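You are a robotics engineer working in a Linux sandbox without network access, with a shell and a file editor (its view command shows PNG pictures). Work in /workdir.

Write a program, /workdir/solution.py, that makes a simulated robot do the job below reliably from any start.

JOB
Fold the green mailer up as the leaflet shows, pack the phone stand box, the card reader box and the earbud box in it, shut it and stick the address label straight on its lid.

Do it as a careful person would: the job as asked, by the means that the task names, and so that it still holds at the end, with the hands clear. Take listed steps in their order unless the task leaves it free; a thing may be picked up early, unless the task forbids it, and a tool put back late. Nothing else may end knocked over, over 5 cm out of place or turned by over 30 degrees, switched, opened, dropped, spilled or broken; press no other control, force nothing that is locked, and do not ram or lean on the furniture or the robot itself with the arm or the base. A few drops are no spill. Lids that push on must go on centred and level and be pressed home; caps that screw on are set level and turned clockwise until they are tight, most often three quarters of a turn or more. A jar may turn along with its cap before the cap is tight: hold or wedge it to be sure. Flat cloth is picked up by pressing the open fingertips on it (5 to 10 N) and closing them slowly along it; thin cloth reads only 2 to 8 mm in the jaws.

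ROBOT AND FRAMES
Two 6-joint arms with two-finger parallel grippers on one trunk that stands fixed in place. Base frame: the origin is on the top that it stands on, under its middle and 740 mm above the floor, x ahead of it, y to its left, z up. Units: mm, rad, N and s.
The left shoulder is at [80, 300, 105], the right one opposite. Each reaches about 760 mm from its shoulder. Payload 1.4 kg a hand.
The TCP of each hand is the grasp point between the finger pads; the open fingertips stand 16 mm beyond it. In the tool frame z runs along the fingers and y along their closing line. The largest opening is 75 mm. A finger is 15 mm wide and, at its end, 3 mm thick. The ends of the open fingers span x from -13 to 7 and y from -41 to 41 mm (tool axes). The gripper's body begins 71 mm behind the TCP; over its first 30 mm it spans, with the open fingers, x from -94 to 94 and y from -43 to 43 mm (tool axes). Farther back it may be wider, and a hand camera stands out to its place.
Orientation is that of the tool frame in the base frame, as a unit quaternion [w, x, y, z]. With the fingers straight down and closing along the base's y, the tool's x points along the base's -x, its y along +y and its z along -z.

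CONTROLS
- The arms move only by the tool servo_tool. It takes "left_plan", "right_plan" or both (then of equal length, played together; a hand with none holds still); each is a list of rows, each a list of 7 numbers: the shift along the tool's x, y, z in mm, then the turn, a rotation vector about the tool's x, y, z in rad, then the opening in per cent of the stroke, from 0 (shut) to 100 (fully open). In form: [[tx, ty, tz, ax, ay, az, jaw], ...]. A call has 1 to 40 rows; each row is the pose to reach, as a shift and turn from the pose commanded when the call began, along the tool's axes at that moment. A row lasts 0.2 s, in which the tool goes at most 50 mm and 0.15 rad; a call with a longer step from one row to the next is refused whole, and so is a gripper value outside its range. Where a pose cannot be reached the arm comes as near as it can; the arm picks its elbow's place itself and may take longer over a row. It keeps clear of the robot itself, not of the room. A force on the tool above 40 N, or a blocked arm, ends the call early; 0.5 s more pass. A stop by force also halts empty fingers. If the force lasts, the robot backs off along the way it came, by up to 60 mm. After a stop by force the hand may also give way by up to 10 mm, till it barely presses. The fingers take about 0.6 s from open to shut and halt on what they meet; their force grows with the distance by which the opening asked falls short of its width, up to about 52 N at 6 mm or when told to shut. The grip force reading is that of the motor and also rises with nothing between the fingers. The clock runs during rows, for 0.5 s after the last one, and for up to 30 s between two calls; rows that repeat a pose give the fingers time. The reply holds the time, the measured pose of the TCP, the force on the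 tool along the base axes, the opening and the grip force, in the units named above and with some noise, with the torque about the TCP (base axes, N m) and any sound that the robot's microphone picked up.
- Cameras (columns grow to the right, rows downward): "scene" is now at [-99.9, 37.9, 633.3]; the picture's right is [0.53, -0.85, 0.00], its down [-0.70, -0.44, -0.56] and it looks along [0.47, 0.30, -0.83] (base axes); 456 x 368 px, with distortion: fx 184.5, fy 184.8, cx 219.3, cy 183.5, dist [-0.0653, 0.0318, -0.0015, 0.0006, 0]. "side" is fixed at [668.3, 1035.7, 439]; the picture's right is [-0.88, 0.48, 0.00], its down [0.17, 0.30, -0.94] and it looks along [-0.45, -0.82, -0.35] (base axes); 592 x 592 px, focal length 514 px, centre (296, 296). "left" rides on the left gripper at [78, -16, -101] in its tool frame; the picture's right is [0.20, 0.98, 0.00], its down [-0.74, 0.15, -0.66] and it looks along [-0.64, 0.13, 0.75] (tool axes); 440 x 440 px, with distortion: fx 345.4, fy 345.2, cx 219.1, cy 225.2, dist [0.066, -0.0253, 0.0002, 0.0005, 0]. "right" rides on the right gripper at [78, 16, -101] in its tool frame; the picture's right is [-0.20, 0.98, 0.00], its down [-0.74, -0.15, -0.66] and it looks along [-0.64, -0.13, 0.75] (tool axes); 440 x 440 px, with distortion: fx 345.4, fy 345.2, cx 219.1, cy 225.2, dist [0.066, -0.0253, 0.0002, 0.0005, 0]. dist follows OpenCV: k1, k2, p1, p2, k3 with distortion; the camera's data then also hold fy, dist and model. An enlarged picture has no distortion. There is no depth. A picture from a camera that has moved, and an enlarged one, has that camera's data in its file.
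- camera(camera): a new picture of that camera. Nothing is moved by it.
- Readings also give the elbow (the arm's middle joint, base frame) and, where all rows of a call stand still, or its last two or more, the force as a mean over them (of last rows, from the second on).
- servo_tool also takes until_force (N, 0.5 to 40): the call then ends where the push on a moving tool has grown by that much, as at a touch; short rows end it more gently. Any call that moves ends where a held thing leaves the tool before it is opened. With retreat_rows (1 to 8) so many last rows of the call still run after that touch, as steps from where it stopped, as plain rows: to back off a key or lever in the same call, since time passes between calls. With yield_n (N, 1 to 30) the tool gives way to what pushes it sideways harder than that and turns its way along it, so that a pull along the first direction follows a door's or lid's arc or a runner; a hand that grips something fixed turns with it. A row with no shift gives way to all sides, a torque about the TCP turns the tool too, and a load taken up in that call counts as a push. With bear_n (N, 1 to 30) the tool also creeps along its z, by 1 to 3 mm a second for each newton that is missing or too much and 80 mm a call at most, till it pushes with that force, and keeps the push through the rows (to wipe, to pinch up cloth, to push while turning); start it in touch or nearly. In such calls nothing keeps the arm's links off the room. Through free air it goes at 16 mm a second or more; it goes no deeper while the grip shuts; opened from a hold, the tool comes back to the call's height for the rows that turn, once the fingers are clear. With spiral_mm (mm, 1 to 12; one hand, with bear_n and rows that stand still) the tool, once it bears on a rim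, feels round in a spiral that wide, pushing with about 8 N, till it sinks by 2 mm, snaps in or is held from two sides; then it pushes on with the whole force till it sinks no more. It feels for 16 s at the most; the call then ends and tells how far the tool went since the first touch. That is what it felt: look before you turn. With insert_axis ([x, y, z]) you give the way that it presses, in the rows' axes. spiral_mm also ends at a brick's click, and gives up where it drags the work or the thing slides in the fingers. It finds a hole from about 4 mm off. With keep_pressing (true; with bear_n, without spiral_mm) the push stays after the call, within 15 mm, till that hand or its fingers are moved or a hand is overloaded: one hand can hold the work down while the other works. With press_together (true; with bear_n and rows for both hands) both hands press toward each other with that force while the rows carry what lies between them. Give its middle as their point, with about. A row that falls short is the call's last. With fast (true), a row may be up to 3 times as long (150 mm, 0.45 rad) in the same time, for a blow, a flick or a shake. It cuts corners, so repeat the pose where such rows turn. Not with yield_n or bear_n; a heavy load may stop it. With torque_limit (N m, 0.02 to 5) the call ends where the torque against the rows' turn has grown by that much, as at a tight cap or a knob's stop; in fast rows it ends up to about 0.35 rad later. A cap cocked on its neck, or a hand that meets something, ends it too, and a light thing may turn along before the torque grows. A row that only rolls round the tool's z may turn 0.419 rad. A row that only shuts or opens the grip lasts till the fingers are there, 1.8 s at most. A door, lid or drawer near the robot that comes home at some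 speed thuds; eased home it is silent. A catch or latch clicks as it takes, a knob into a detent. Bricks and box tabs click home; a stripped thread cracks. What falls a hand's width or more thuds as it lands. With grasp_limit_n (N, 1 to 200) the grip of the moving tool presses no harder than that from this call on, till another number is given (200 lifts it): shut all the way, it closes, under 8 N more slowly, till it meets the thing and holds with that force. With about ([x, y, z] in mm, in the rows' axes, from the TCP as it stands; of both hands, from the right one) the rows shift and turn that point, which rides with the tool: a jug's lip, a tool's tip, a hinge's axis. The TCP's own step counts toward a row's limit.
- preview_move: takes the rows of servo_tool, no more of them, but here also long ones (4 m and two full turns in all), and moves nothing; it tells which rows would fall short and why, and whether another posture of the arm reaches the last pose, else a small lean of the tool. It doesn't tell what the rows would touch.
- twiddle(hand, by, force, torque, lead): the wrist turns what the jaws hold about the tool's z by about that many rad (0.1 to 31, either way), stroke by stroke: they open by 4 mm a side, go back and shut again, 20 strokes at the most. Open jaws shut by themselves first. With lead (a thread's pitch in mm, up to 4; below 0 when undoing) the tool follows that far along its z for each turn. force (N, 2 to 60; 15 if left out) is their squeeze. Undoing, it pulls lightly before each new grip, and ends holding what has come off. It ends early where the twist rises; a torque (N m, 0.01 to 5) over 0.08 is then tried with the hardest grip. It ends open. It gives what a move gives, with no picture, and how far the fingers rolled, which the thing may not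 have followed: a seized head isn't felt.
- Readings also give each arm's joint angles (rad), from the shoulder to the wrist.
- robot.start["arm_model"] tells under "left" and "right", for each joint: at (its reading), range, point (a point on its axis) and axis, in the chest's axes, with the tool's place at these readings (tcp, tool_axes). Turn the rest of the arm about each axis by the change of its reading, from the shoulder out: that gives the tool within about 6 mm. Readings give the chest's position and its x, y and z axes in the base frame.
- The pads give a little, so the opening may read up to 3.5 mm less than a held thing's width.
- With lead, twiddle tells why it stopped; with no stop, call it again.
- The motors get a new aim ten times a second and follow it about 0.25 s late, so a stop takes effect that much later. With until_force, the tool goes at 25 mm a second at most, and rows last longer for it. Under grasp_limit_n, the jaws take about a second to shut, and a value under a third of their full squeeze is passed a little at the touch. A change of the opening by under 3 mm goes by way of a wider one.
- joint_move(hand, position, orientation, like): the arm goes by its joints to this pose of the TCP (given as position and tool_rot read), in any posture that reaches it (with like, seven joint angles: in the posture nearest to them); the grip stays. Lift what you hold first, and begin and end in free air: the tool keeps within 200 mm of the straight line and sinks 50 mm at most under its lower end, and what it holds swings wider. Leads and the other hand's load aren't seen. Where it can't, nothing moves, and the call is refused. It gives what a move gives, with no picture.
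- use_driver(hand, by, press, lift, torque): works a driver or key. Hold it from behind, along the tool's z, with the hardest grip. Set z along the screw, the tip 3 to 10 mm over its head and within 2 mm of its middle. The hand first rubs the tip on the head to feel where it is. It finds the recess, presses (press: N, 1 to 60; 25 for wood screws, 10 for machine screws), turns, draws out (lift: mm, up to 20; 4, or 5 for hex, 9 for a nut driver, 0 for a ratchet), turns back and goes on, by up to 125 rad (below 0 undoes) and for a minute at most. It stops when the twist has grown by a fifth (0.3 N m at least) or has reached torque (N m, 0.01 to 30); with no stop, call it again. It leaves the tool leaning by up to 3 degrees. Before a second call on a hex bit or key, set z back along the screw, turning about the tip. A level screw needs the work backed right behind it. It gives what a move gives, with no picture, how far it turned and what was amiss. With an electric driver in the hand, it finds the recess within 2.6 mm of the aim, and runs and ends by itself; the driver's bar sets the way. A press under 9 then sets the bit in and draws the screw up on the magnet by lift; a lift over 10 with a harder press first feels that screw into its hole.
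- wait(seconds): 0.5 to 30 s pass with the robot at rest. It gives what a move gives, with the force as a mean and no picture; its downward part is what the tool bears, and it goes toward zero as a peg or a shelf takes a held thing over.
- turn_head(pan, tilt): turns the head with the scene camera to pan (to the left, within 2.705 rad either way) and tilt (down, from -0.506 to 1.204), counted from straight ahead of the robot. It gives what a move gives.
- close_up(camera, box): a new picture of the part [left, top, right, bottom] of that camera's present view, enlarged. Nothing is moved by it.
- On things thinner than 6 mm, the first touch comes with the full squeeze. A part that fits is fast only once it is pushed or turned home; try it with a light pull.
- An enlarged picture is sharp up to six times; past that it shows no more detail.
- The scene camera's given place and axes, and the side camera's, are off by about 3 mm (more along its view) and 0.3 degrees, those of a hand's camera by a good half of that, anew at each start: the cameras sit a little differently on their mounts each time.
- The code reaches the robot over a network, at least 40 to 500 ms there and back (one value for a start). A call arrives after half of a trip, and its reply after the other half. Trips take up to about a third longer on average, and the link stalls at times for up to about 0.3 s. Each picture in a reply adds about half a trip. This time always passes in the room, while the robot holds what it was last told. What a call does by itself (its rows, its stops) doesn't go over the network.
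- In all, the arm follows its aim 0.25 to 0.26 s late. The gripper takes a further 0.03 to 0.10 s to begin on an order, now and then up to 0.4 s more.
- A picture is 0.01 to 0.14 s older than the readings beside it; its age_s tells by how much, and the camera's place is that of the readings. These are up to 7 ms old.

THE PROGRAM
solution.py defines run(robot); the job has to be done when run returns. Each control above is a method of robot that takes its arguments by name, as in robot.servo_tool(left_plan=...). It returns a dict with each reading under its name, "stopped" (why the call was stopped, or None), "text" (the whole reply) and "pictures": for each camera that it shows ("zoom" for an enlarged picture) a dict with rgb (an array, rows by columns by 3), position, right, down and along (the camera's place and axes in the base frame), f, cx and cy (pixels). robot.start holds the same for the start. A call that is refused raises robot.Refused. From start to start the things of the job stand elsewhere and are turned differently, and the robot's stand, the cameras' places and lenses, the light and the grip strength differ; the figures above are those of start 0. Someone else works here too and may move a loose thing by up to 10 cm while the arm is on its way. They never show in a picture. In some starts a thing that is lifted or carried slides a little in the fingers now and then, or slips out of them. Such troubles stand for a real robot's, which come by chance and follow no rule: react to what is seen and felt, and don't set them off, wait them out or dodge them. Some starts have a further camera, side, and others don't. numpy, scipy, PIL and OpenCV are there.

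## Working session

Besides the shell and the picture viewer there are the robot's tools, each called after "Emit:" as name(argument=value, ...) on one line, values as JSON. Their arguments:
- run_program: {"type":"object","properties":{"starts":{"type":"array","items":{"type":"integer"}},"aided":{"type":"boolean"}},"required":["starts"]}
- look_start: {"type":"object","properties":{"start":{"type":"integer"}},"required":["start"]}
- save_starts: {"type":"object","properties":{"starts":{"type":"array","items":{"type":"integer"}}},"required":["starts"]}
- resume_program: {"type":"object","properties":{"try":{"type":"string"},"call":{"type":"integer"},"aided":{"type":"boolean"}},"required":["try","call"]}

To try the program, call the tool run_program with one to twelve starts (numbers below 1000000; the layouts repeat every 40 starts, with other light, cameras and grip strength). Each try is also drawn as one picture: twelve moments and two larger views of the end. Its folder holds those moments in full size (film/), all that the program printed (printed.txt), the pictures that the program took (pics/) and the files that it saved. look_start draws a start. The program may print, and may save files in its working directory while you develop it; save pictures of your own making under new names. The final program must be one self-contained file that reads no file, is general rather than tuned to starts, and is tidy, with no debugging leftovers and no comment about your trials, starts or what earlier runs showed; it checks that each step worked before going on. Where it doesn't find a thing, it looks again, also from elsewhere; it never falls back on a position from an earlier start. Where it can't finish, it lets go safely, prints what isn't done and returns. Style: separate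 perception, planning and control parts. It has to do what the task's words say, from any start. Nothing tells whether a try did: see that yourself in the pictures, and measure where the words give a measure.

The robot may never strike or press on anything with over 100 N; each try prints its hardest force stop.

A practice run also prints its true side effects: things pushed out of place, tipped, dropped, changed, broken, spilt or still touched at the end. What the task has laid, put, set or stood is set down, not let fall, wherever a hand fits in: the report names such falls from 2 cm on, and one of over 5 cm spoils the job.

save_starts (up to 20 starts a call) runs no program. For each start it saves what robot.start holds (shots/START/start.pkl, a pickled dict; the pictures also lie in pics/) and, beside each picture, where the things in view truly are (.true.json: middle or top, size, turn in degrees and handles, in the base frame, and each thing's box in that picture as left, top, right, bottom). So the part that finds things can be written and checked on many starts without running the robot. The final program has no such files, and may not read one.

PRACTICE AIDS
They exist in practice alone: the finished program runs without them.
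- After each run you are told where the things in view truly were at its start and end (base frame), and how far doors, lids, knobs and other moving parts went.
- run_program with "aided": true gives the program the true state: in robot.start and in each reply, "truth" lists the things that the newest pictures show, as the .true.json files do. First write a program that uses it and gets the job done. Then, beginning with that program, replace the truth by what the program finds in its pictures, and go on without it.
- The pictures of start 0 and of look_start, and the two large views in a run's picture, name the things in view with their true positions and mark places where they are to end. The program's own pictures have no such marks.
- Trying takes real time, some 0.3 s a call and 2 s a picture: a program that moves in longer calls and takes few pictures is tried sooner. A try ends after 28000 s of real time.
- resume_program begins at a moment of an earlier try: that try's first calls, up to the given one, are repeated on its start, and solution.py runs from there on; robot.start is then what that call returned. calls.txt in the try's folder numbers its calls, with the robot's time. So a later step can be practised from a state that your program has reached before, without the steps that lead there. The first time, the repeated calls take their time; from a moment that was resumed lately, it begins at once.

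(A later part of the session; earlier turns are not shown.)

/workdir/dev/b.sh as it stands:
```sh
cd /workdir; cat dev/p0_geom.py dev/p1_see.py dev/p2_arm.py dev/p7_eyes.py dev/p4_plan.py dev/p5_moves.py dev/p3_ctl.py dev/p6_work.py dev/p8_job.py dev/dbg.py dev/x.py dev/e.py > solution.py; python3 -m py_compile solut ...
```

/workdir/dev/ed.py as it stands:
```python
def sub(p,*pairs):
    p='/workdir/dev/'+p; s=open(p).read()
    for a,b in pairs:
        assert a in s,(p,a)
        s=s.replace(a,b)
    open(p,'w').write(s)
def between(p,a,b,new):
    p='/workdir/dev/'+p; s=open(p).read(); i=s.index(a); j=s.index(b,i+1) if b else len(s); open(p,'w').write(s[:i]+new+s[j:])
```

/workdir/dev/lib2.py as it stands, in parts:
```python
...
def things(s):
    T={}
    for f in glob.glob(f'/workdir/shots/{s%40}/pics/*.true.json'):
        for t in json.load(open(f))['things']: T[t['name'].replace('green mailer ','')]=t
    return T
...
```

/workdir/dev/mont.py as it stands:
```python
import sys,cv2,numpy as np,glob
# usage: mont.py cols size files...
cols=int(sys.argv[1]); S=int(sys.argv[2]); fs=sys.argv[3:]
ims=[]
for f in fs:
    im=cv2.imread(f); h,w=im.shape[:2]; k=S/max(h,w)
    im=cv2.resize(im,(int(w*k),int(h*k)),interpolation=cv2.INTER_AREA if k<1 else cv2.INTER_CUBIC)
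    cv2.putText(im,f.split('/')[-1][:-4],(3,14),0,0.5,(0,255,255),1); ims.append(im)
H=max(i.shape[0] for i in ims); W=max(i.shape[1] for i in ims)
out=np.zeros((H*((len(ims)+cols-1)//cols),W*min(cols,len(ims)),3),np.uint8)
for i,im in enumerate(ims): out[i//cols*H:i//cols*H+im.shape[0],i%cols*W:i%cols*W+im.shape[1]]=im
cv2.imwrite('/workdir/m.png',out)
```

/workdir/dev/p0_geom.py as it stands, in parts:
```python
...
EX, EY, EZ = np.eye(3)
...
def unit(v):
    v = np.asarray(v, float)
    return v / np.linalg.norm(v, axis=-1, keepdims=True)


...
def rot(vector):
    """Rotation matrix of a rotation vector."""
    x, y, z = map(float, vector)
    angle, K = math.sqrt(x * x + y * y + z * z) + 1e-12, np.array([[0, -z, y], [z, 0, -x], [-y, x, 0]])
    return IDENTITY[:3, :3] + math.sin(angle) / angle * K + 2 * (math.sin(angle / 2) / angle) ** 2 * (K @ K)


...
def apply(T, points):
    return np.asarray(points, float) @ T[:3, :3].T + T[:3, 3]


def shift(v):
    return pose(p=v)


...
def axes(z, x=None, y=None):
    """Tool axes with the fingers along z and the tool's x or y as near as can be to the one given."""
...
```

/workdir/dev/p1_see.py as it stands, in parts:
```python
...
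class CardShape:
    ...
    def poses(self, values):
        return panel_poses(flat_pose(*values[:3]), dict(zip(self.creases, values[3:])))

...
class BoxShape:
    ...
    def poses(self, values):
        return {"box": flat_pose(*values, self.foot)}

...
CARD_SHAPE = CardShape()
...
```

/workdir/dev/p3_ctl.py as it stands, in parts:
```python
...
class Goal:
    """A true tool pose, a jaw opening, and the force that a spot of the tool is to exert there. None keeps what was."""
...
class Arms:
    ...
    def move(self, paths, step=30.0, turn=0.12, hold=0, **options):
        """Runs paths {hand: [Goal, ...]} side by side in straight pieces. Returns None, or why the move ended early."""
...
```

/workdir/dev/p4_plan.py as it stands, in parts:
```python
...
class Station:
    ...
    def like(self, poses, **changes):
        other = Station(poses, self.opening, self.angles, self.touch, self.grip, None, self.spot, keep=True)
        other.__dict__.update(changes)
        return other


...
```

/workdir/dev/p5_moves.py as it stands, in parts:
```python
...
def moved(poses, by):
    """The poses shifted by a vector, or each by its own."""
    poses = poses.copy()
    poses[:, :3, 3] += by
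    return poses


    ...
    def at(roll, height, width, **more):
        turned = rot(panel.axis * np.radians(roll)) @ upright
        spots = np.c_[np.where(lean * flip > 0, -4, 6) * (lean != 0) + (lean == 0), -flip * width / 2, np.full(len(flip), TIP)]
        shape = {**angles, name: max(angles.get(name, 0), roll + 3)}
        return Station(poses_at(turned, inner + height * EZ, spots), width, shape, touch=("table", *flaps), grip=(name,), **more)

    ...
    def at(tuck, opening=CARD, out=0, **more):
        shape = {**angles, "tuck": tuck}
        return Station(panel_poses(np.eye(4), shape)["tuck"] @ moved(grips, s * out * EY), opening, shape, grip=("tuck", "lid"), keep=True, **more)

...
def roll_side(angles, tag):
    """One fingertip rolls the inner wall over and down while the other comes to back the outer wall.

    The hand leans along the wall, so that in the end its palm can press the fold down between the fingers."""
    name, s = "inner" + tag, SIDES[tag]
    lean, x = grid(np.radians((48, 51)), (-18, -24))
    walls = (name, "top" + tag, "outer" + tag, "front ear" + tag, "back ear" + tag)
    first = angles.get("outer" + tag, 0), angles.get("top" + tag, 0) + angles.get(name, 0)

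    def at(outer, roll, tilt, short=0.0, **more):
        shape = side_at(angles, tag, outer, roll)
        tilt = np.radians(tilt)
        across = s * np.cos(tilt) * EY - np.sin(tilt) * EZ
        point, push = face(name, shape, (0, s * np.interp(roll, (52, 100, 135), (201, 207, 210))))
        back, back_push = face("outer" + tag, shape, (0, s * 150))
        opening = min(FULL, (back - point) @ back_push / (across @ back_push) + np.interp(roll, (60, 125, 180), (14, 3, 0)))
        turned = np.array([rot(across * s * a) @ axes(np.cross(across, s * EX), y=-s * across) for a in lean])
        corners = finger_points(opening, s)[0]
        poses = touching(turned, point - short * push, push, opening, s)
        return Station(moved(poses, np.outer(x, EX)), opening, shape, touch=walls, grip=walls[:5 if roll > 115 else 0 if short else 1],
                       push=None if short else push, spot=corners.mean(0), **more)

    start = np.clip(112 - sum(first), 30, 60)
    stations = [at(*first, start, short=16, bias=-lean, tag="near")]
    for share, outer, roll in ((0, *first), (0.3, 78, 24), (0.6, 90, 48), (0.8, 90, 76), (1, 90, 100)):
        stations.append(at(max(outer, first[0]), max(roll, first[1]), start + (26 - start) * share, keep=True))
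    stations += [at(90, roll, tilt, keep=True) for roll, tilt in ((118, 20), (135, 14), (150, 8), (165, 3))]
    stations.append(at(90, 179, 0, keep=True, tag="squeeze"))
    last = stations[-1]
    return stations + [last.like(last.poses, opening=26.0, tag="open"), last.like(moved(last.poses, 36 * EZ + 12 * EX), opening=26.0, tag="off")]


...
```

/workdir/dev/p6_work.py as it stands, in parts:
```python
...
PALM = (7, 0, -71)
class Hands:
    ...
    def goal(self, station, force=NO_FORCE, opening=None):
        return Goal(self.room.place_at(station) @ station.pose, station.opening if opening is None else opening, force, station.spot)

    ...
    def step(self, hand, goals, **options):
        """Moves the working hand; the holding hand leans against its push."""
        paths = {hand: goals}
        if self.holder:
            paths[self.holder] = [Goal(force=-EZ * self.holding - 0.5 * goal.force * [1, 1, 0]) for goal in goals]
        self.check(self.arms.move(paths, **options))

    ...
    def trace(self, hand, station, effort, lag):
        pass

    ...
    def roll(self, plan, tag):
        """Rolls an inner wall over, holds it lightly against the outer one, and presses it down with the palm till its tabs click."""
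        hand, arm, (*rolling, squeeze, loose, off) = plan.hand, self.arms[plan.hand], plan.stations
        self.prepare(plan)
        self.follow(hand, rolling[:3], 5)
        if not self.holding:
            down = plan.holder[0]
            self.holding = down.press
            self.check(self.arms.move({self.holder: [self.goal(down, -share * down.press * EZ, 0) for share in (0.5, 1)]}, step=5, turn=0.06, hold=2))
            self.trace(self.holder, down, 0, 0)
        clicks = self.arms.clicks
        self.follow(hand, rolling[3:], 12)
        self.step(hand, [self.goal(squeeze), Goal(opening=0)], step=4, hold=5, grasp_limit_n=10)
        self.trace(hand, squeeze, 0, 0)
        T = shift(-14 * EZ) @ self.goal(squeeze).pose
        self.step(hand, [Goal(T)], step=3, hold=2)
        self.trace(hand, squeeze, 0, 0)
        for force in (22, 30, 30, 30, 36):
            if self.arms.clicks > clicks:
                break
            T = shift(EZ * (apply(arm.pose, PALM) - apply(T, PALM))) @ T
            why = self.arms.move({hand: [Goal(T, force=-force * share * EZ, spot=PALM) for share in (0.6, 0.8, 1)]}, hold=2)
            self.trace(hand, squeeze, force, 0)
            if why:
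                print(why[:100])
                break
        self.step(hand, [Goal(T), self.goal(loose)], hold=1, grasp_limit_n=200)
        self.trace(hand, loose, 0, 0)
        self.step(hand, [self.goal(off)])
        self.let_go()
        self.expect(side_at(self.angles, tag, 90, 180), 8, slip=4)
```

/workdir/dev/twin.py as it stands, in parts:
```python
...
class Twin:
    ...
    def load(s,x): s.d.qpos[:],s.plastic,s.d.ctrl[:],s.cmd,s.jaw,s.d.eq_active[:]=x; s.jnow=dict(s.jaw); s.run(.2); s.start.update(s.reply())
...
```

```bash
cd /workdir; d=$(ls -d runs/* | tail -1); echo $d; grep -A60 'hold \[-[45]' $d/log.txt | cut -c1-170 | tail -n +12 | head -50
```

```text
runs/069_start25
   [-25 -92  93] e [-7 -5 -2] f0 l2.1 w38.3 g0 [-2 -6  1] M[-1  1] y-1 t0 be+=83 fe-=90 outer-=90 top-=8 inner-=37 wing-=-6
   [-28 -75  90] e [-10  -1   4] f2 l4.1 w47.1 g0 [-1 -4  3] M[-1  1] y-1 t0 be+=83 outer+=2 fe-=90 outer-=90 top-=13 inner-=55 wing-=-5
   [-26 -67  76] e [-8  0  3] f5 l2.7 w47.2 g1 [ 0 -4  4] M[-1  1] y-1 t0 be+=83 outer+=4 fe-=90 outer-=90 top-=13 inner-=82 wing-=-3
   [-23 -72  58] e [-5 -4 -3] f7 l-5.1 w42.0 g1 [-3 -3  0] M[-1  1] y-1 t0 be+=83 outer+=7 fe-=90 outer-=90 top-=13 inner-=112 wing-=-3
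   [-22 -74  49] e [-4 -3 -2] f5 l-3.3 w34.2 g1 [-3 -2  1] M[-1  1] y-1 t0 be+=83 outer+=7 fe-=90 outer-=90 top-=12 inner-=126
   [-21 -79  43] e [-3 -2 -1] f3 l-1.8 w26.5 g1 [-2 -3  0] M[-1  1] y-1 t0 be+=83 fe-=90 be-=90 outer-=90 top-=12 inner-=137
   [-23 -85  41] e [-5  1  3] f3 l1.4 w19.9 g14 [0 1 0] M[-1  1] y-1 t0 be+=83 fe-=90 outer-=90 top-=25 inner-=135
  squeeze [-22 -91  39] e [-4  2  4] f0 l0.0 w16.8 g6 [-1 -1  5] M[-1  1] y-1 t0 be+=83 fe-=90 outer-=90 top-=33 inner-=131
  squeeze [-25 -91  28] e [-7  2 -6] f0 l0.0 w16.8 g4 [ 1 -1 10] M[-1  1] y-1 t0 be+=83 fe-=90 outer-=90 top-=40 inner-=128
  squeeze [-23 -94  26] e [-5  0 -8] f22 l0.0 w12.9 g7 [-2 -1  5] M[-1  1] y-1 t0 be+=83 fe-=90 outer-=90 top-=49 inner-=125
  squeeze [-23 -95  24] e [ -5  -1 -11] f30 l0.0 w10.0 g8 [-1  0 16] M[-1  1] y-1 t0 be+=83 fe-=90 outer-=90 top-=56 inner-=122
  squeeze [-23 -96  23] e [ -5  -2 -12] f30 l0.0 w9.0 g9 [ 1  0 22] M[-1  1] y-1 t0 be+=83 fe-=90 outer-=90 top-=60 inner-=120
  squeeze [-23 -96  22] e [ -5  -3 -12] f30 l0.0 w9.0 g9 [ 0  2 23] M[-1  1] y-1 t0 be+=83 fe-=90 outer-=90 top-=60 inner-=119
  squeeze [-22 -97  19] e [ -4  -4 -15] f36 l0.0 w9.0 g9 [ 0  0 24] M[-1  1] y-1 t0 be+=83 fe-=90 outer-=90 top-=61 inner-=119
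  open [-18 -91  35] e [0 3 1] f0 l0.0 w26.0 g0 [ 0  2 -3] M[-1  1] y-1 t0 be+=83 fe-=90 outer-=89 top-=46 inner-=114
   see80 left True 33/40 err [-2  3] -0.3 t0 1.9s inner-=9~4(88)
   see81 scene True 128/161 err [0 2] -0.1 t0 1.2s inner-=9~4(88)
   see82 left False 128/161 err [-1  6] -1.1 t0 4.0s back=89~3(74) inner-=9~4(76)
   see83 left True 91/178 err [-1  6] -0.4 t0 4.7s inner-=9~4(76)
FIX {'back': '90>74', 'inner-': '9>76'}
lock_side: the outer- panel did not stay folded
Traceback (most recent call last):
  File "solution.py", line 2828, in attempt
    return step(*args)
  File "solution.py", line 3057, in lock_side
    self.confirm(plan.hand, {"outer" + tag: 82, "inner" + tag: 160})
    ~~~~~~~~~~~~^^^^^^^^^^^^^^^^^^^^^^^^^^^^^^^^^^^^^^^^^^^^^^^^^^^^
  File "solution.py", line 2867, in confirm
    raise Trouble(f"the {name} panel did not stay folded")
<run_path>.Trouble: the outer- panel did not stay folded
```

```bash
cd /workdir; ls runs/069_start25/ | grep squeeze; python3 dev/mont.py 2 600 runs/069_start25/s45_squeeze.png runs/069_start25/s49_squeeze.png; python3 - <<'EOF'
import json,glob
for f in glob.glob('/workdir/shots/0/pics/*scene.true.json'):
    for t in json.load(open(f))['things']:
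        if 'right' in t['name'] or 'front wall' in t['name'] or t['name']=='green mailer': print({k:v for k,v in t.items() if k not in('box',)})
EOF
```

```text
s43_squeeze.png
s44_squeeze.png
s45_squeeze.png
s46_squeeze.png
s47_squeeze.png
s48_squeeze.png
s49_squeeze.png
{'name': 'green mailer', 'centre': [305.0, 333.0, 2.0], 'size': [206.0, 123.0, 3.0], 'yaw': 73.0, 'tilt': 0, 'foot_top_z': [0.0, 3.0]}
{'name': 'green mailer front wall', 'centre': [394.0, 306.0, 2.0], 'moves': 'turns', 'axis': [-0.29, -0.96, 0.0], 'pivot': [363.0, 315.0, 2.0], 'now': 0.0, 'shut_open': [90.0, 0.0]}
{'name': 'green mailer right front ear', 'centre': [431.0, 428.0, 2.0], 'handles': [[433.0, 450.0, 2.0]], 'moves': 'turns', 'axis': [0.96, -0.29, 0.0], 'pivot': [425.0, 401.0, 2.0], 'now': -0.0, 'shut_open': [90.0, 0.0]}
{'name': 'green mailer right outer wall', 'centre': [345.0, 463.0, 2.0], 'moves': 'turns', 'axis': [0.96, -0.29, 0.0], 'pivot': [335.0, 432.0, 2.0], 'now': 0.0, 'shut_open': [90.0, 0.0]}
{'name': 'green mailer right wall top', 'centre': [355.0, 498.0, 2.0], 'moves': 'turns', 'axis': [0.96, -0.29, 0.0], 'pivot': [354.0, 494.0, 2.0], 'now': 0.0, 'shut_open': [90.0, 0.0]}
```

View /workdir/m.png

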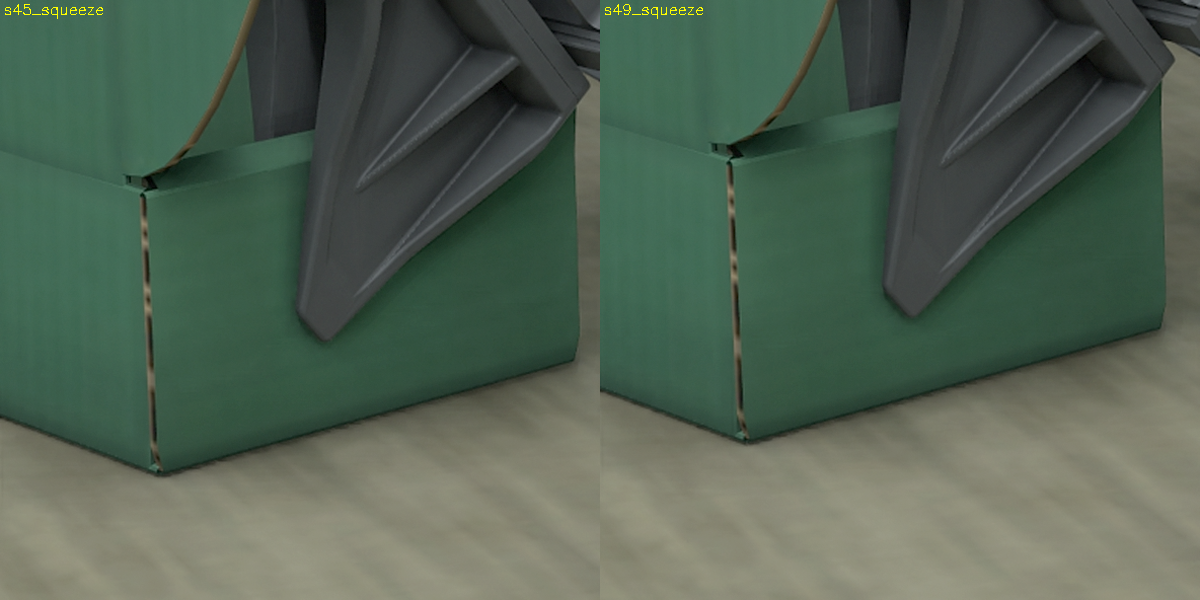

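```bash
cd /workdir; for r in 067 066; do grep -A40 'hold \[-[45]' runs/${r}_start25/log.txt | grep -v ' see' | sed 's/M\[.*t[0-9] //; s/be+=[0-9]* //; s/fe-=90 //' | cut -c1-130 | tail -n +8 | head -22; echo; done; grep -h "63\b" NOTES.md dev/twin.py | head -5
```

```text
  down [-26 109  36] e [ 1  1 -3] f0 l0.0 w2.0 g57 [ 0  0 16] fe-=88 outer-=80 top-=2 inner-=22
   [  19 -106   78] e [ -1 -11  -7] f0 l2.0 w27.2 g0 [ 2 -6  0] be-=90 outer-=90 top-=3 inner-=20
   [  19 -101   73] e [ -1 -14  -6] f2 l-2.5 w30.7 g0 [  2 -13  10] fe-=91 be-=90 outer-=90 top-=5 inner-=20
   [ 18 -97  71] e [ -2 -13  -1] f0 l-3.5 w30.3 g0 [  2 -17  20] fe-=97 be-=105 outer-=91 top-=8 inner-=19
   [ 17 -91  70] e [ -3 -10   5] f0 l-0.4 w26.4 g0 [  4 -16  24] fe-=100 be-=111 outer-=91 top-=11 inner-=18
lock_side: stopped in row 1 (left hand): the force on the tool passed its limit at 42 N (the readings are from after the stop); th
Traceback (most recent call last):
  File "solution.py", line 2492, in follow
    self.step(hand, [goal], step=10)
    ~~~~~~~~~^^^^^^^^^^^^^^^^^^^^^^^
  File "solution.py", line 2474, in step
    self.check(self.arms.move(paths, **options))
    ~~~~~~~~~~^^^^^^^^^^^^^^^^^^^^^^^^^^^^^^^^^^
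  File "solution.py", line 2371, in check
    raise Trouble(why)
<run_path>.Trouble: stopped in row 1 (left hand): the force on the tool passed its limit at 42 N (the readings are from after the 

   [ 23 -92  91] e [ 3 -3 -1] f1 l1.3 w37.4 g0 [ 0 -4 -2] outer-=90 top-=5 inner-=27
  down [-25 107  35] e [ 0  4 -3] f0 l0.0 w2.1 g57 [-4  0 10] be-=90 outer-=90 top-=5 inner-=27
   [ 22 -80  83] e [ 2 -6 -1] f0 l0.4 w46.6 g0 [ 2 -9  5] be-=90 outer-=90 top-=20 inner-=51
   [ 19 -63  74] e [-1  2  4] f0 l4.4 w50.6 g0 [-1 -1  2] be-=90 outer-=90 top-=28 inner-=67
   [ 17 -58  64] e [-3  6  6] f2 l8.4 w46.1 g1 [-1 -3  1] be-=90 outer-=90 top-=28 inner-=81
   [ 18 -66  58] e [-2 -3  1] f5 l-0.7 w45.8 g0 [-2  1  4] fe-=89 be-=89 outer-=86 top-=28 inner-=98
   [ 19 -71  44] e [-1 -4 -1] f5 l-3.4 w39.6 g1 [-1 -3  2] fe-=89 be-=90 outer-=88 top-=26 inner-=120
   [ 19 -74  37] e [-1  0  1] f4 l0.0 w30.9 g1 [-1 -2  2] be-=90 outer-=89 top-=24 inner-=127
   [ 18 -80  34] e [-2  3  4] f4 l4.3 w20.3 g7 [0 4 2] be-=90 outer-=90 top-=26 inner-=132
   [ 19 -81  32] e [-1  2  1] f5 l2.1 w20.5 g2 [-2 -1  2] be-=90 outer-=90 top-=29 inner-=132
   [ 18 -82  32] e [-2  1  1] f6 l1.6 w20.6 g2 [0 3 4] be-=90 outer-=90 top-=29 inner-=132
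   [ 18 -82  31] e [-2  1  1] f6 l1.2 w20.9 g2 [0 1 3] be-=90 outer-=90 top-=30 inner-=132
  squeeze [ 18 -91  29] e [-2  2  2] f0 l0.0 w8.5 g39 [ 0 -2  2] be-=90 outer-=90 top-=55 inner-=124
  squeeze [ 18 -90  28] e [-2  3  1] f6 l0.0 w9.8 g5 [-1  1  0] be-=90 outer-=90 top-=55 inner-=122
    None
  squeeze [ 19 -90  17] e [ -1   3 -10] f6 l10.0 w8.5 g29 [-1  5  8] be-=90 outer-=90 top-=59 inner-=121
  squeeze [ 18 -91  28] e [-2  2  1] f12 l0.0 w9.0 g11 [-1  6  0] be-=90 outer-=90 top-=58 inner-=122
    None
  squeeze [ 19 -91  15] e [ -1   2 -12] f12 l22.0 w9.0 g11 [ 1  0 14] be-=90 outer-=90 top-=60 inner-=119
  squeeze [ 20 -94  26] e [ 0 -1 -1] f20 l0.0 w8.5 g25 [0 4 0] be-=90 outer-=90 top-=58 inner-=122
    None
  squeeze [ 21 -97  17] e [  1  -3 -10] f20 l32.0 w8.6 g26 [ 1  0 32] be-=90 outer-=90 top-=60 inner-=120

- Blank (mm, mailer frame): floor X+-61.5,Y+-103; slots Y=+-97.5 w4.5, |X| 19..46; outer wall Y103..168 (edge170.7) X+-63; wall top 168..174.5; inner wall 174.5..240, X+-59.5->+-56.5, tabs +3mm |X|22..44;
```

```bash
cd /workdir/dev; cat > e1.py <<'EOF'
from ed import *
between('p6_work.py','        for force in (22, 30, 30, 30, 36):','        self.step(hand, [Goal(T), self.goal(loose)]','''        for force, limit in ((22, 10), (30, 10), (36, 10), (42, 5), (48, 5), (48, 5), (54, 5), (60, 5), (66, 5), (72, 5)):
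            if self.arms.clicks > clicks:
                break
            if force < 40:
                T = shift(EZ * (apply(arm.pose, PALM) - apply(T, PALM))) @ T
            why = self.arms.move({hand: [Goal(T, force=-force * EZ, spot=PALM)]}, hold=3 if force < 40 else 20, grasp_limit_n=limit)
            self.trace(hand, squeeze, force, 0)
            if why:
                print(why[:100])
                break
''')
sub('p5_moves.py',('(-18, -24))','(-24, -30))'))
EOF
python3 e1.py; sh b.sh
```

```text
(no output)
```

Emit:
resume_program(try="058_start25", call=501, aided=true)

```text
start 25: the program ran to its end; ended at 1181 s after 113 calls; force stops 0; side effects: none; picture: runs/070_start25/film.png
truly, at the start (base frame, mm): green mailer middle [312.0, 292.0, 2.0], turned 55.0 degrees; phone stand box middle [265.0, -29.0, 9.0], turned -42.0 degrees; green mailer inside top [309.0, 295.0, 3.0], turned 55.0 degrees; card reader box middle [85.0, 73.0, 9.0], turned 162.0 degrees; earbud box middle [311.0, -148.0, 10.0], turned -135.0 degrees; address label middle [118.0, 618.0, 75.0], turned 120.0 degrees; green mailer front wall middle [389.0, 239.0, 2.0], turned to 0.0 degrees (shut 90.0, open 0.0); green mailer right front ear middle [461.0, 344.0, 2.0], turned to -0.0 degrees (shut 90.0, open 0.0); green mailer right outer wall middle [390.0, 404.0, 2.0], turned to 0.0 degrees (shut 90.0, open 0.0); green mailer right wall top middle [411.0, 433.0, 2.0], turned to 0.0 degrees (shut 90.0, open 0.0); green mailer right inner wall middle [431.0, 462.0, 2.0], turned to 0.0 degrees (shut 90.0, open 0.0); green mailer back wall middle [235.0, 346.0, 2.0], turned to -0.0 degrees (shut 90.0, open 0.0); green mailer right back ear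 middle [309.0, 450.0, 2.0], turned to 0.0 degrees (shut 90.0, open 0.0); green mailer left front ear middle [316.0, 135.0, 2.0], turned to -0.0 degrees (shut 90.0, open 0.0); green mailer left outer wall middle [235.0, 181.0, 2.0], turned to 0.0 degrees (shut 90.0, open 0.0); green mailer left wall top middle [214.0, 151.0, 2.0], turned to 0.0 degrees (shut 90.0, open 0.0)
truly, at the end (base frame, mm): green mailer middle [303.0, -39.0, 2.0], turned -70.0 degrees; phone stand box middle [273.0, 644.0, 9.0], turned 44.0 degrees; green mailer inside top [307.0, -38.0, 3.0], turned -70.0 degrees; card reader box middle [277.0, -325.0, 9.0], turned 179.0 degrees; earbud box middle [369.0, 717.0, 10.0], turned -45.0 degrees; address label middle [118.0, 618.0, 75.0], turned 120.0 degrees; green mailer right front ear middle [304.0, -161.0, 34.0], turned to 56.1 degrees (shut 90.0, open 0.0); green mailer left inner wall middle [268.0, 58.0, 70.0], turned to 72.1 degrees (shut 90.0, open 0.0); green mailer left wall top middle [258.0, 89.0, 61.0], turned to 38.7 degrees (shut 90.0, open 0.0); green mailer right inner wall middle [365.0, -211.0, 46.0], turned to 61.5 degrees (shut 90.0, open 0.0); green mailer left front ear middle [235.0, 44.0, 35.0], turned to 87.7 degrees (shut 90.0, open 0.0); green mailer right outer wall middle [349.0, -166.0, 8.0], turned to 10.7 degrees (shut 90.0, open 0.0); green mailer right back ear middle [378.0, -122.0, 38.0], turned to 81.9 degrees (shut 90.0, open 0.0); green mailer left lid wing middle [352.0, 102.0, 123.0], turned to -1.5 degrees (shut 90.0, open 0.0); green mailer front wall middle [243.0, -61.0, 34.0], turned to 85.7 degrees (shut 90.0, open 0.0); green mailer left outer wall middle [263.0, 74.0, 30.0], turned to 59.7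 degrees (shut 90.0, open 0.0)
truly, parts that move: green mailer front wall turns from 90 (shut) to 0 (open) degrees: 0 at the start, 0 to 89.4 on the way, 85.7 at the end; green mailer right front ear turns from 90 (shut) to 0 (open) degrees: -0 at the start, -0 to 56.9 on the way, 56.1 at the end; green mailer right outer wall turns from 90 (shut) to 0 (open) degrees: 0 at the start, 0 to 11.8 on the way, 10.7 at the end; green mailer right wall top turns from 90 (shut) to 0 (open) degrees: 0 at the start, 0 to 2.2 on the way, 2.1 at the end; green mailer right inner wall turns from 90 (shut) to 0 (open) degrees: 0 at the start, 0 to 62 on the way, 61.5 at the end; green mailer back wall turns from 90 (shut) to 0 (open) degrees: -0 at the start, -0 to 60.8 on the way, 60.8 at the end; green mailer right back ear turns from 90 (shut) to 0 (open) degrees: 0 at the start, 0 to 138.1 on the way, 81.9 at the end; green mailer left front ear turns from 90 (shut) to 0 (open) degrees: -0 at the start, -0 to 90 on the way, 87.7 at the end
Trouble('the outer- panel did not stay folded')
```

```bash
cd /workdir; d=$(ls -d runs/* | tail -1); echo $d; grep -A60 'hold \[-[45]' $d/log.txt | sed 's/M\[.*t[0-9] //; s/be+=[0-9]* //; s/fe-=90 //' | cut -c1-150 | tail -n +18 | head -40
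```

```text
runs/070_start25
   [-25 -79  44] e [-1 -2  1] f2 l-0.8 w29.3 g0 [-1 -3  1] outer-=90 top-=10 inner-=137
   [-25 -87  41] e [-1 -1  3] f2 l-0.0 w17.8 g9 [-1 -3  2] outer-=90 top-=27 inner-=134
  squeeze [-27 -91  40] e [-3  2  6] f0 l0.0 w17.4 g6 [ 1 -4  6] outer-=90 top-=31 inner-=132
  squeeze [-31 -91  30] e [-7  2 -5] f0 l0.0 w16.0 g6 [ 4 -1 10] outer-=90 top-=41 inner-=128
  squeeze [-30 -94  28] e [-6 -1 -7] f22 l0.0 w13.2 g6 [-2 -3  4] outer-=90 top-=48 inner-=125
  squeeze [-29 -94  25] e [ -5  -1 -10] f30 l0.0 w9.9 g8 [ 0  3 14] outer-=90 top-=55 inner-=123
  squeeze [-29 -96  22] e [ -5  -2 -12] f36 l0.0 w9.1 g8 [ 1 -1 23] outer-=90 top-=60 inner-=120
  squeeze [-29 -97  21] e [ -5  -3 -13] f42 l0.0 w9.1 g8 [ 0  0 24] outer-=90 top-=61 inner-=118
  squeeze [-29 -98  20] e [ -5  -4 -15] f48 l0.0 w9.1 g8 [ 1  2 25] outer-=90 top-=62 inner-=118
  squeeze [-29 -99  20] e [ -5  -5 -15] f48 l0.0 w9.2 g8 [ 0  1 24] outer-=90 top-=63 inner-=116
  squeeze [-29 -99  19] e [ -5  -5 -16] f54 l0.0 w9.2 g9 [ 0  0 25] outer-=90 top-=66 inner-=114
  squeeze [ -28 -100   17] e [ -4  -6 -17] f60 l0.0 w9.0 g9 [-2  1 30] outer-=90 top-=68 inner-=112
  squeeze [ -29 -100   18] e [ -5  -7 -17] f66 l0.0 w9.3 g6 [-1  1 29] outer-=90 top-=70 inner-=110
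  squeeze [ -29 -101   17] e [ -5  -7 -18] f72 l0.0 w8.8 g6 [ 0  3 36] outer-=90 top-=70 inner-=110
  open [-28 -90  38] e [-4  4  3] f0 l0.0 w25.7 g1 [-1  2 -3] fe-=89 outer-=89 top-=52 inner-=105
   see80 left False 226/302 err [-1  6] -0.2 t0 3.9s outer-=90~8(77) inner-=90~8(78)
   see81 scene True 135/174 err [-1  3] 0.4 t0 1.9s outer-=90~8(77) inner-=90~8(77)
   see82 left True 99/170 err [1 4] -0.6 t0 4.4s backe+=88~4(82) inner-=90~8(72)
   see83 left True 94/136 err [1 4] -0.6 t0 5.3s backe+=88~3(82) inner-=15~4(72)
   see84 left True 46/64 err [1 4] -0.6 t0 1.0s backe+=88~3(82) inner-=15~4(72)
FIX {'inner-': '15>72'}
lock_side: the outer- panel did not stay folded
Traceback (most recent call last):
  File "solution.py", line 2829, in attempt
    return step(*args)
  File "solution.py", line 3058, in lock_side
    self.confirm(plan.hand, {"outer" + tag: 82, "inner" + tag: 160})
    ~~~~~~~~~~~~^^^^^^^^^^^^^^^^^^^^^^^^^^^^^^^^^^^^^^^^^^^^^^^^^^^^
  File "solution.py", line 2868, in confirm
    raise Trouble(f"the {name} panel did not stay folded")
<run_path>.Trouble: the outer- panel did not stay folded
```

```bash
cd /workdir/dev; cat > e1.py <<'EOF'
from ed import *
between('p6_work.py','        for force, limit in ((22, 10)','        self.step(hand, [Goal(T), self.goal(loose)]','''        for force, jaw in ((22, 0), (30, 0), (36, 0), (48, 13), (60, 13), (60, 0), (105, 0), (36, 0), (130, 0), (36, 0), (150, 0)):
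            if self.arms.clicks > clicks:
                break
            if force < 40:
                T = shift(EZ * (apply(arm.pose, PALM) - apply(T, PALM))) @ T
            why = self.arms.move({hand: [Goal(T, jaw, force=-force * EZ, spot=PALM)]}, hold=3 if force < 40 else 15, grasp_limit_n=8)
            self.trace(hand, squeeze, force, 0)
            if why:
                print(why[:200])
''')
EOF
python3 e1.py; sh b.sh
```

```text
(no output)
```

Emit:
resume_program(try="058_start25", call=501, aided=true)

```text
start 25: the program ran to its end; ended at 1153 s after 112 calls; force stops 3, the hardest at 56 N; side effects: none; picture: runs/071_start25/film.png
truly, at the start (base frame, mm): green mailer middle [312.0, 292.0, 2.0], turned 55.0 degrees; phone stand box middle [265.0, -29.0, 9.0], turned -42.0 degrees; green mailer inside top [309.0, 295.0, 3.0], turned 55.0 degrees; card reader box middle [85.0, 73.0, 9.0], turned 162.0 degrees; earbud box middle [311.0, -148.0, 10.0], turned -135.0 degrees; address label middle [118.0, 618.0, 75.0], turned 120.0 degrees; green mailer front wall middle [389.0, 239.0, 2.0], turned to 0.0 degrees (shut 90.0, open 0.0); green mailer right front ear middle [461.0, 344.0, 2.0], turned to -0.0 degrees (shut 90.0, open 0.0); green mailer right outer wall middle [390.0, 404.0, 2.0], turned to 0.0 degrees (shut 90.0, open 0.0); green mailer right wall top middle [411.0, 433.0, 2.0], turned to 0.0 degrees (shut 90.0, open 0.0); green mailer right inner wall middle [431.0, 462.0, 2.0], turned to 0.0 degrees (shut 90.0, open 0.0); green mailer back wall middle [235.0, 346.0, 2.0], turned to -0.0 degrees (shut 90.0, open 0.0); green mailer right back ear middle [309.0, 450.0, 2.0], turned to 0.0 degrees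 (shut 90.0, open 0.0); green mailer left front ear middle [316.0, 135.0, 2.0], turned to -0.0 degrees (shut 90.0, open 0.0); green mailer left outer wall middle [235.0, 181.0, 2.0], turned to 0.0 degrees (shut 90.0, open 0.0); green mailer left wall top middle [214.0, 151.0, 2.0], turned to 0.0 degrees (shut 90.0, open 0.0)
truly, at the end (base frame, mm): green mailer middle [307.0, -34.0, 2.0], turned -69.0 degrees; phone stand box middle [273.0, 644.0, 9.0], turned 44.0 degrees; green mailer inside top [311.0, -33.0, 3.0], turned -69.0 degrees; card reader box middle [277.0, -325.0, 9.0], turned 179.0 degrees; earbud box middle [369.0, 717.0, 10.0], turned -45.0 degrees; address label middle [118.0, 618.0, 75.0], turned 120.0 degrees; green mailer right back ear middle [384.0, -116.0, 38.0], turned to 81.8 degrees (shut 90.0, open 0.0); green mailer right front ear middle [310.0, -156.0, 34.0], turned to 56.2 degrees (shut 90.0, open 0.0); green mailer right lid wing middle [436.0, -109.0, 123.0], turned to 0.5 degrees (shut 90.0, open 0.0); green mailer right inner wall middle [373.0, -204.0, 46.0], turned to 61.5 degrees (shut 90.0, open 0.0); green mailer right outer wall middle [356.0, -160.0, 8.0], turned to 10.7 degrees (shut 90.0, open 0.0); green mailer right wall top middle [368.0, -193.0, 14.0], turned to 2.1 degrees (shut 90.0, open 0.0); green mailer left inner wall middle [270.0, 63.0, 70.0], turned to 71.9 degrees (shut 90.0, open 0.0); green mailer left wall top middle [258.0, 93.0, 61.0], turned to 38.7 degrees (shut 90.0, open 0.0); green mailer front wall middle [248.0, -57.0, 34.0], turned to 85.7 degrees (shut 90.0, open 0.0); green mailer lid middle [394.0, -1.0, 122.0], turned to -0.9 degrees (shut 90.0, open 0.0)
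truly, parts that move: green mailer front wall turns from 90 (shut) to 0 (open) degrees: 0 at the start, 0 to 89.9 on the way, 85.7 at the end; green mailer right front ear turns from 90 (shut) to 0 (open) degrees: -0 at the start, -0 to 56.9 on the way, 56.2 at the end; green mailer right outer wall turns from 90 (shut) to 0 (open) degrees: 0 at the start, 0 to 11.9 on the way, 10.7 at the end; green mailer right wall top turns from 90 (shut) to 0 (open) degrees: 0 at the start, 0 to 2.2 on the way, 2.1 at the end; green mailer right inner wall turns from 90 (shut) to 0 (open) degrees: 0 at the start, 0 to 62 on the way, 61.5 at the end; green mailer back wall turns from 90 (shut) to 0 (open) degrees: -0 at the start, -0 to 75.9 on the way, 75.9 at the end; green mailer right back ear turns from 90 (shut) to 0 (open) degrees: 0 at the start, 0 to 137.9 on the way, 81.8 at the end; green mailer left front ear turns from 90 (shut) to 0 (open) degrees: -0 at the start, -0 to 90.1 on the way, 87.8 at the end
```

```bash
cd /workdir; d=$(ls -d runs/* | tail -1); echo $d; grep -A60 'hold \[-[45]' $d/log.txt | sed 's/M\[.*t[0-9] //; s/be+=[0-9]* //; s/fe-=90 //' | cut -c1-210 | tail -n +21 | head -24
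```

```text
runs/071_start25
  squeeze [-29 -94  24] e [ -5  -1 -10] f22 l0.0 w12.4 g4 [-2 -3  3] outer-=90 top-=53 inner-=123
  squeeze [-28 -94  23] e [ -4  -1 -12] f30 l0.0 w10.5 g4 [ 0 -1 17] outer-=90 top-=56 inner-=121
  squeeze [-28 -96  21] e [ -4  -3 -14] f36 l0.0 w9.6 g4 [ 0 -1 22] outer-=90 top-=60 inner-=119
  squeeze [-27 -96  18] e [ -3  -2 -17] f48 l0.0 w13.2 g0 [-2  3 26] outer-=90 top-=70 inner-=106
  squeeze [-28 -98  16] e [ -4  -4 -18] f60 l0.0 w13.4 g0 [-1 -1 29] outer-=90 top-=70 inner-=106
  squeeze [-28 -98  16] e [ -4  -4 -18] f60 l0.0 w12.7 g5 [-1 -1 29] outer-=90 top-=70 inner-=106
  squeeze [-30 -93  22] e [ -6   0 -12] f105 l0.0 w12.7 g6 [ 1 -3 19] outer-=90 top-=70 inner-=106
stopped in row 2 (left hand): the force on the tool passed its limit at 51 N (the readings are from after the stop); the commanded pose is now the measured one
  squeeze [-29 -99  17] e [ -5  -5 -18] f36 l0.0 w12.6 g5 [ 0 -2 28] outer-=90 top-=70 inner-=106
  squeeze [-31 -94  23] e [ -7   0 -11] f130 l0.0 w12.6 g5 [ 1 -3 16] outer-=90 top-=70 inner-=106
stopped in row 2 (left hand): the force on the tool passed its limit at 47 N (the readings are from after the stop); the commanded pose is now the measured one
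  squeeze [-29 -99  17] e [ -5  -5 -17] f36 l0.0 w12.5 g6 [-1 -1 23] outer-=90 top-=70 inner-=106
  squeeze [-32 -94  24] e [ -8   0 -11] f150 l0.0 w12.2 g4 [ 2 -3 16] outer-=90 top-=70 inner-=107
stopped in row 3 (left hand): the force on the tool passed its limit at 56 N (the readings are from after the stop); the commanded pose is now the measured one
  open [-22 -96  28] e [ 2 -2 -7] f0 l0.0 w26.4 g0 [ 0  3 -3] outer-=90 top-=59 inner-=111
   see80 left True 24/28 err [-4  0] -0.6 t0 1.8s inner-=6~4(86)
   see81 scene True 148/167 err [0 2] -0.1 t0 0.9s inner-=6~4(86)
   see82 left False 148/167 err [0 7] -1.1 t0 4.4s back=86~4(76) inner-=6~4(72)
   see83 left False 148/167 err [0 7] -1.1 t0 4.2s inner-=6~4(72)
FIX {'inner-': '6>72'}
  TRUE front=86 fe+=56 outer+=11 top+=2 inner+=62 fe-=88 top-=39 inner-=72
DONE roll- call 613 t=1153 [307. -27.] -160 front=85 back=86 lid=-2 tuck=2 fe+=54 outer+=7 inner+=63 fe-=89 be-=90 outer-=83 top-=93 inner-=72
```

```bash
cd /workdir/dev; cat dbg.py | head -40; cat > t78.py <<'EOF'
from lib2 import *
import collections
D=collections.defaultdict(list)
for s in range(40):
    T=things(s)
    for n,t in T.items():
        if 'pivot' in t:
            a=unit(t['axis']); o=np.array([-a[1],a[0],0]); c=np.array(t['centre'])-t['pivot']; sg=np.sign(c@o)
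            k=n.replace('left ','').replace('right ','')
            D[k].append([abs(c@o),(np.array(t['handles'][0])-t['pivot'])@o*sg if 'handles' in t else np.nan,abs((np.array(t['pivot'])-T['green mailer']['centre'])@o)])
for k,v in D.items(): print(k,len(v),np.round(np.nanmean(v,0),2))
EOF
python3 t78.py 2>/dev/null
```

```text
import pickle, json, glob, time
np.set_printoptions(precision=2, suppress=True, linewidth=200)
def draw(view,camera,poses,k=1):
    im=(255*(view.rgb[:,:,::-1]/255.)**0.7).astype(np.uint8).copy()
    if k!=1: im=cv2.resize(im,None,fx=k,fy=k,interpolation=cv2.INTER_CUBIC)
    for n,T in poses.items():
        z=CARD if apply(inv(T),camera[:3,3])[2]>1.5 else 0
        for a,b in PANELS[n].cuts:
            P=np.linspace([*a,z],[*b,z],max(2,int(np.linalg.norm(a-b)/2))); P=apply(T,P)
            hid=CARD_SHAPE.hides(poses,camera[:3,3],P,np.array([list(PANELS).index(n)]*len(P)))
            for (u,v),hd in zip((view.project(P,camera)+0.5)*k-0.5,hid):
                if not hd and 0<=u<im.shape[1]-1 and 0<=v<im.shape[0]-1: im[int(round(v)),int(round(u))]=(0,0,255)
    return im
def true_place(truth):
    T={t['name'].replace('green mailer ',''):t for t in truth}; m=T['green mailer']
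    ref={'front wall':(HALF_X,0),'back wall':(-HALF_X,0),'left outer wall':(0,-HALF_Y),'right outer wall':(0,HALF_Y)}
    A=[(0,0)];B=[m['centre'][:2]]
    for k,v in ref.items():
        if k in T: A.append(v);B.append(T[k]['pivot'][:2])
    y0=np.radians(m['yaw']-90); A=np.array(A,float);B=np.array(B,float)
    if len(A)>2:
        a=A-A.mean(0);b=B-B.mean(0); y=np.arctan2((a[:,0]*b[:,1]-a[:,1]*b[:,0]).sum(),(a*b).sum()); y0+=np.clip(wrap(y-y0),-.009,.009)
    R=rot(EZ*y0); t=B.mean(0)-R[:2,:2]@A.mean(0); return pose(R,[*t,0])
def montage(ims,cols,f='/workdir/m.png'):
    H=max(i.shape[0] for i in ims); W=max(i.shape[1] for i in ims)
    out=np.zeros((H*((len(ims)+cols-1)//cols),W*min(cols,len(ims)),3),np.uint8)
    for i,im in enumerate(ims): out[i//cols*H:i//cols*H+im.shape[0],i%cols*W:i%cols*W+im.shape[1]]=im
    cv2.imwrite(f,out)
class Pk(pickle.Pickler):
    def persistent_id(s,o): return o.__name__ if isinstance(o,type) and globals().get(o.__name__) is o and o.__module__==Pk.__module__ else None
class Un(pickle.Unpickler):
    def persistent_load(s,n): return globals()[n]
def dump(o,f):
    with open(f,'wb') as h: Pk(h).dump(o)
def undump(f): return Un(open(f,'rb')).load()
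front wall 38 [32.23   nan 61.45]
front ear 75 [27.67 49.56 99.86]
outer wall 73 [ 32.77    nan 103.24]
wall top 61 [  3.6     nan 168.31]
back wall 38 [32.76   nan 61.57]
inner wall 47 [ 32.1   56.3  175.13]
back ear 38 [27.67 49.54 99.82]
lid wing 10 [24.14 48.   91.67]
lid 4 [ 59.67    nan 126.57]
tuck flap 1 [ 29.43  50.64 245.95]
```

```bash
cd /workdir; grep -A16 'hold \[-[45]' runs/067_start25/log.txt | grep -v ' see' | tail -9 | cut -c1-150; python3 dev/mont.py 3 400 $(ls runs/067_start25/s*.png | tail -3)
```

```text
   [  19 -157   67] e [-1 -3 -3] f0 l3.2 w20.9 g0 [ 1 -3 -2] M[-3  0] y-1 t0 be+=76
   [  21 -119   84] e [ 1  0 -2] f1 l-0.1 w20.9 g0 [-1 -2 -2] M[-1  1] y-1 t0 be+=76 outer-=81
  down [-26 109  36] e [ 1  1 -3] f0 l0.0 w2.0 g57 [ 0  0 16] M[0 2] y-1 t1 be+=76 fe-=88 outer-=80 top-=2 inner-=22
   [  19 -106   78] e [ -1 -11  -7] f0 l2.0 w27.2 g0 [ 2 -6  0] M[0 2] y-1 t0 be+=76 fe-=90 be-=90 outer-=90 top-=3 inner-=20
   [  19 -101   73] e [ -1 -14  -6] f2 l-2.5 w30.7 g0 [  2 -13  10] M[-1  5] y-1 t0 be+=77 fe-=91 be-=90 outer-=90 top-=5 inner-=20
   [ 18 -97  71] e [ -2 -13  -1] f0 l-3.5 w30.3 g0 [  2 -17  20] M[-2 10] y-1 t0 be+=78 fe-=97 be-=105 outer-=91 top-=8 inner-=19
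   [ 17 -91  70] e [ -3 -10   5] f0 l-0.4 w26.4 g0 [  4 -16  24] M[-3 15] y-1 t0 be+=80 fe-=100 be-=111 outer-=91 top-=11 inner-=18
lock_side: stopped in row 1 (left hand): the force on the tool passed its limit at 42 N (the readings are from after the stop); the commanded pose is 
Traceback (most recent call last):
```

View /workdir/m.png

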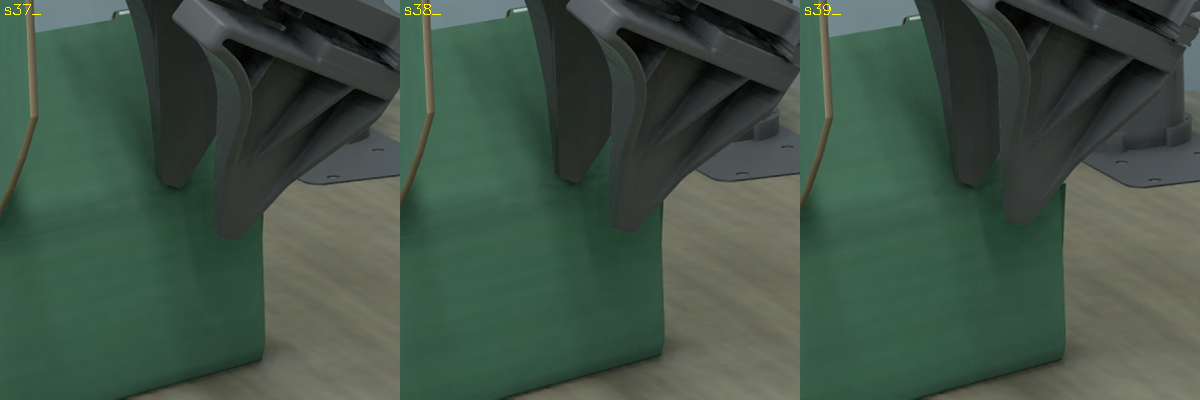

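```bash
cd /workdir/dev
cat > e1.py <<'EOF'
from ed import *
sub('p5_moves.py',('''        turned = np.array([rot(across * s * a) @ axes(np.cross(across, s * EX), y=-s * across) for a in lean])
''','''        opening += 35 * max(-np.sin(tilt), 0)
        turned = np.array([rot(across * s * a) @ axes(np.cross(across, s * EX), y=-s * across) for a in lean])
'''),('''    stations.append(at(90, 179, 0, keep=True, tag="squeeze"))
    last = stations[-1]
    return stations + [last.like(last.poses, opening=26.0, tag="open"), last.like(moved(last.poses, 36 * EZ + 12 * EX), opening=26.0, tag="off")]
''','''    stations += [at(90, 179, 0, keep=True, tag="squeeze"), at(90, 179, -18, keep=True, tag="press")]
    last = stations[-1]
    return stations + [last.like(last.poses, opening=40.0, tag="open"), last.like(moved(last.poses, 36 * EZ + 12 * EX - 10 * s * EY), opening=40.0, tag="off")]
'''),('np.radians((48, 51))','np.radians((48, 50))'))
between('p6_work.py','        self.step(hand, [self.goal(squeeze), Goal(opening=0)], step=4, hold=5','        self.trace(hand, loose','''        self.step(hand, [self.goal(squeeze), Goal(opening=0)], step=4, hold=3, grasp_limit_n=14)
        self.trace(hand, squeeze, 0, 0)
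        self.step(hand, [self.goal(press, opening=24)], step=4, turn=0.06, hold=1, grasp_limit_n=14)
        self.trace(hand, press, 0, 0)
        T = shift(-16 * EZ) @ self.goal(press).pose
        self.step(hand, [Goal(T, 28)], step=3, hold=2)
        self.trace(hand, press, 0, 0)
        for force, jaw in ((22, 28), (30, 28), (36, 28), (48, 32), (60, 32), (60, 28), (60, 24), (60, 0), (72, 36), (72, 0), (100, 30)):
            if self.arms.clicks > clicks:
                break
            if force < 40:
                T = shift(EZ * (apply(arm.pose, PALM) - apply(T, PALM))) @ T
            why = self.arms.move({hand: [Goal(T, jaw, force=-force * EZ, spot=PALM)]}, hold=3 if force < 40 else 10, grasp_limit_n=12)
            self.trace(hand, press, force, 0)
            if why:
                print(why[:100])
        self.step(hand, [Goal(T), self.goal(loose)], hold=1, grasp_limit_n=200)
''')
sub('p6_work.py',('(*rolling, squeeze, loose, off)','(*rolling, squeeze, press, loose, off)'))
EOF
python3 e1.py; sh b.sh; python3 t77.py "[(310,0,170),(305,-34,-160)]"; python3 - <<'EOF'
import sys; sys.path.insert(0,'/workdir/dev')
from lib2 import *
A={n:0 for n in CARD_SHAPE.creases}; A.update({'front':86,'back':90,'front ear+':87,'back ear+':87,'front ear-':87,'back ear-':88,'outer-':54,'top-':3,'inner-':23,'inner+':23})
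for s in roll_side(A,'-')[-5:-2]: print(s.opening, apply(s.poses[-1],[s.spot,(7,0,-71),(78,-16,-101)]).round())
EOF
```

```text
(310, 0, 170)
  ok left 0.6 (168,40,161)
  stuck right 0 / 14 near n 4 reach 0 []
(305, -34, -160)
  ok left 0.6 (168,40,161)
  ok right 0.6 (168,40,161)
17.15565606234646 [[-30. -86.  38.]
 [ 41. -99.  89.]
 [109. -81.  55.]]
9.245464880366976 [[ -30.  -94.   34.]
 [  41. -100.   86.]
 [ 109.  -84.   51.]]
20.534044839938467 [[-30. -92.  34.]
 [ 41. -88.  87.]
 [109. -83.  49.]]
```

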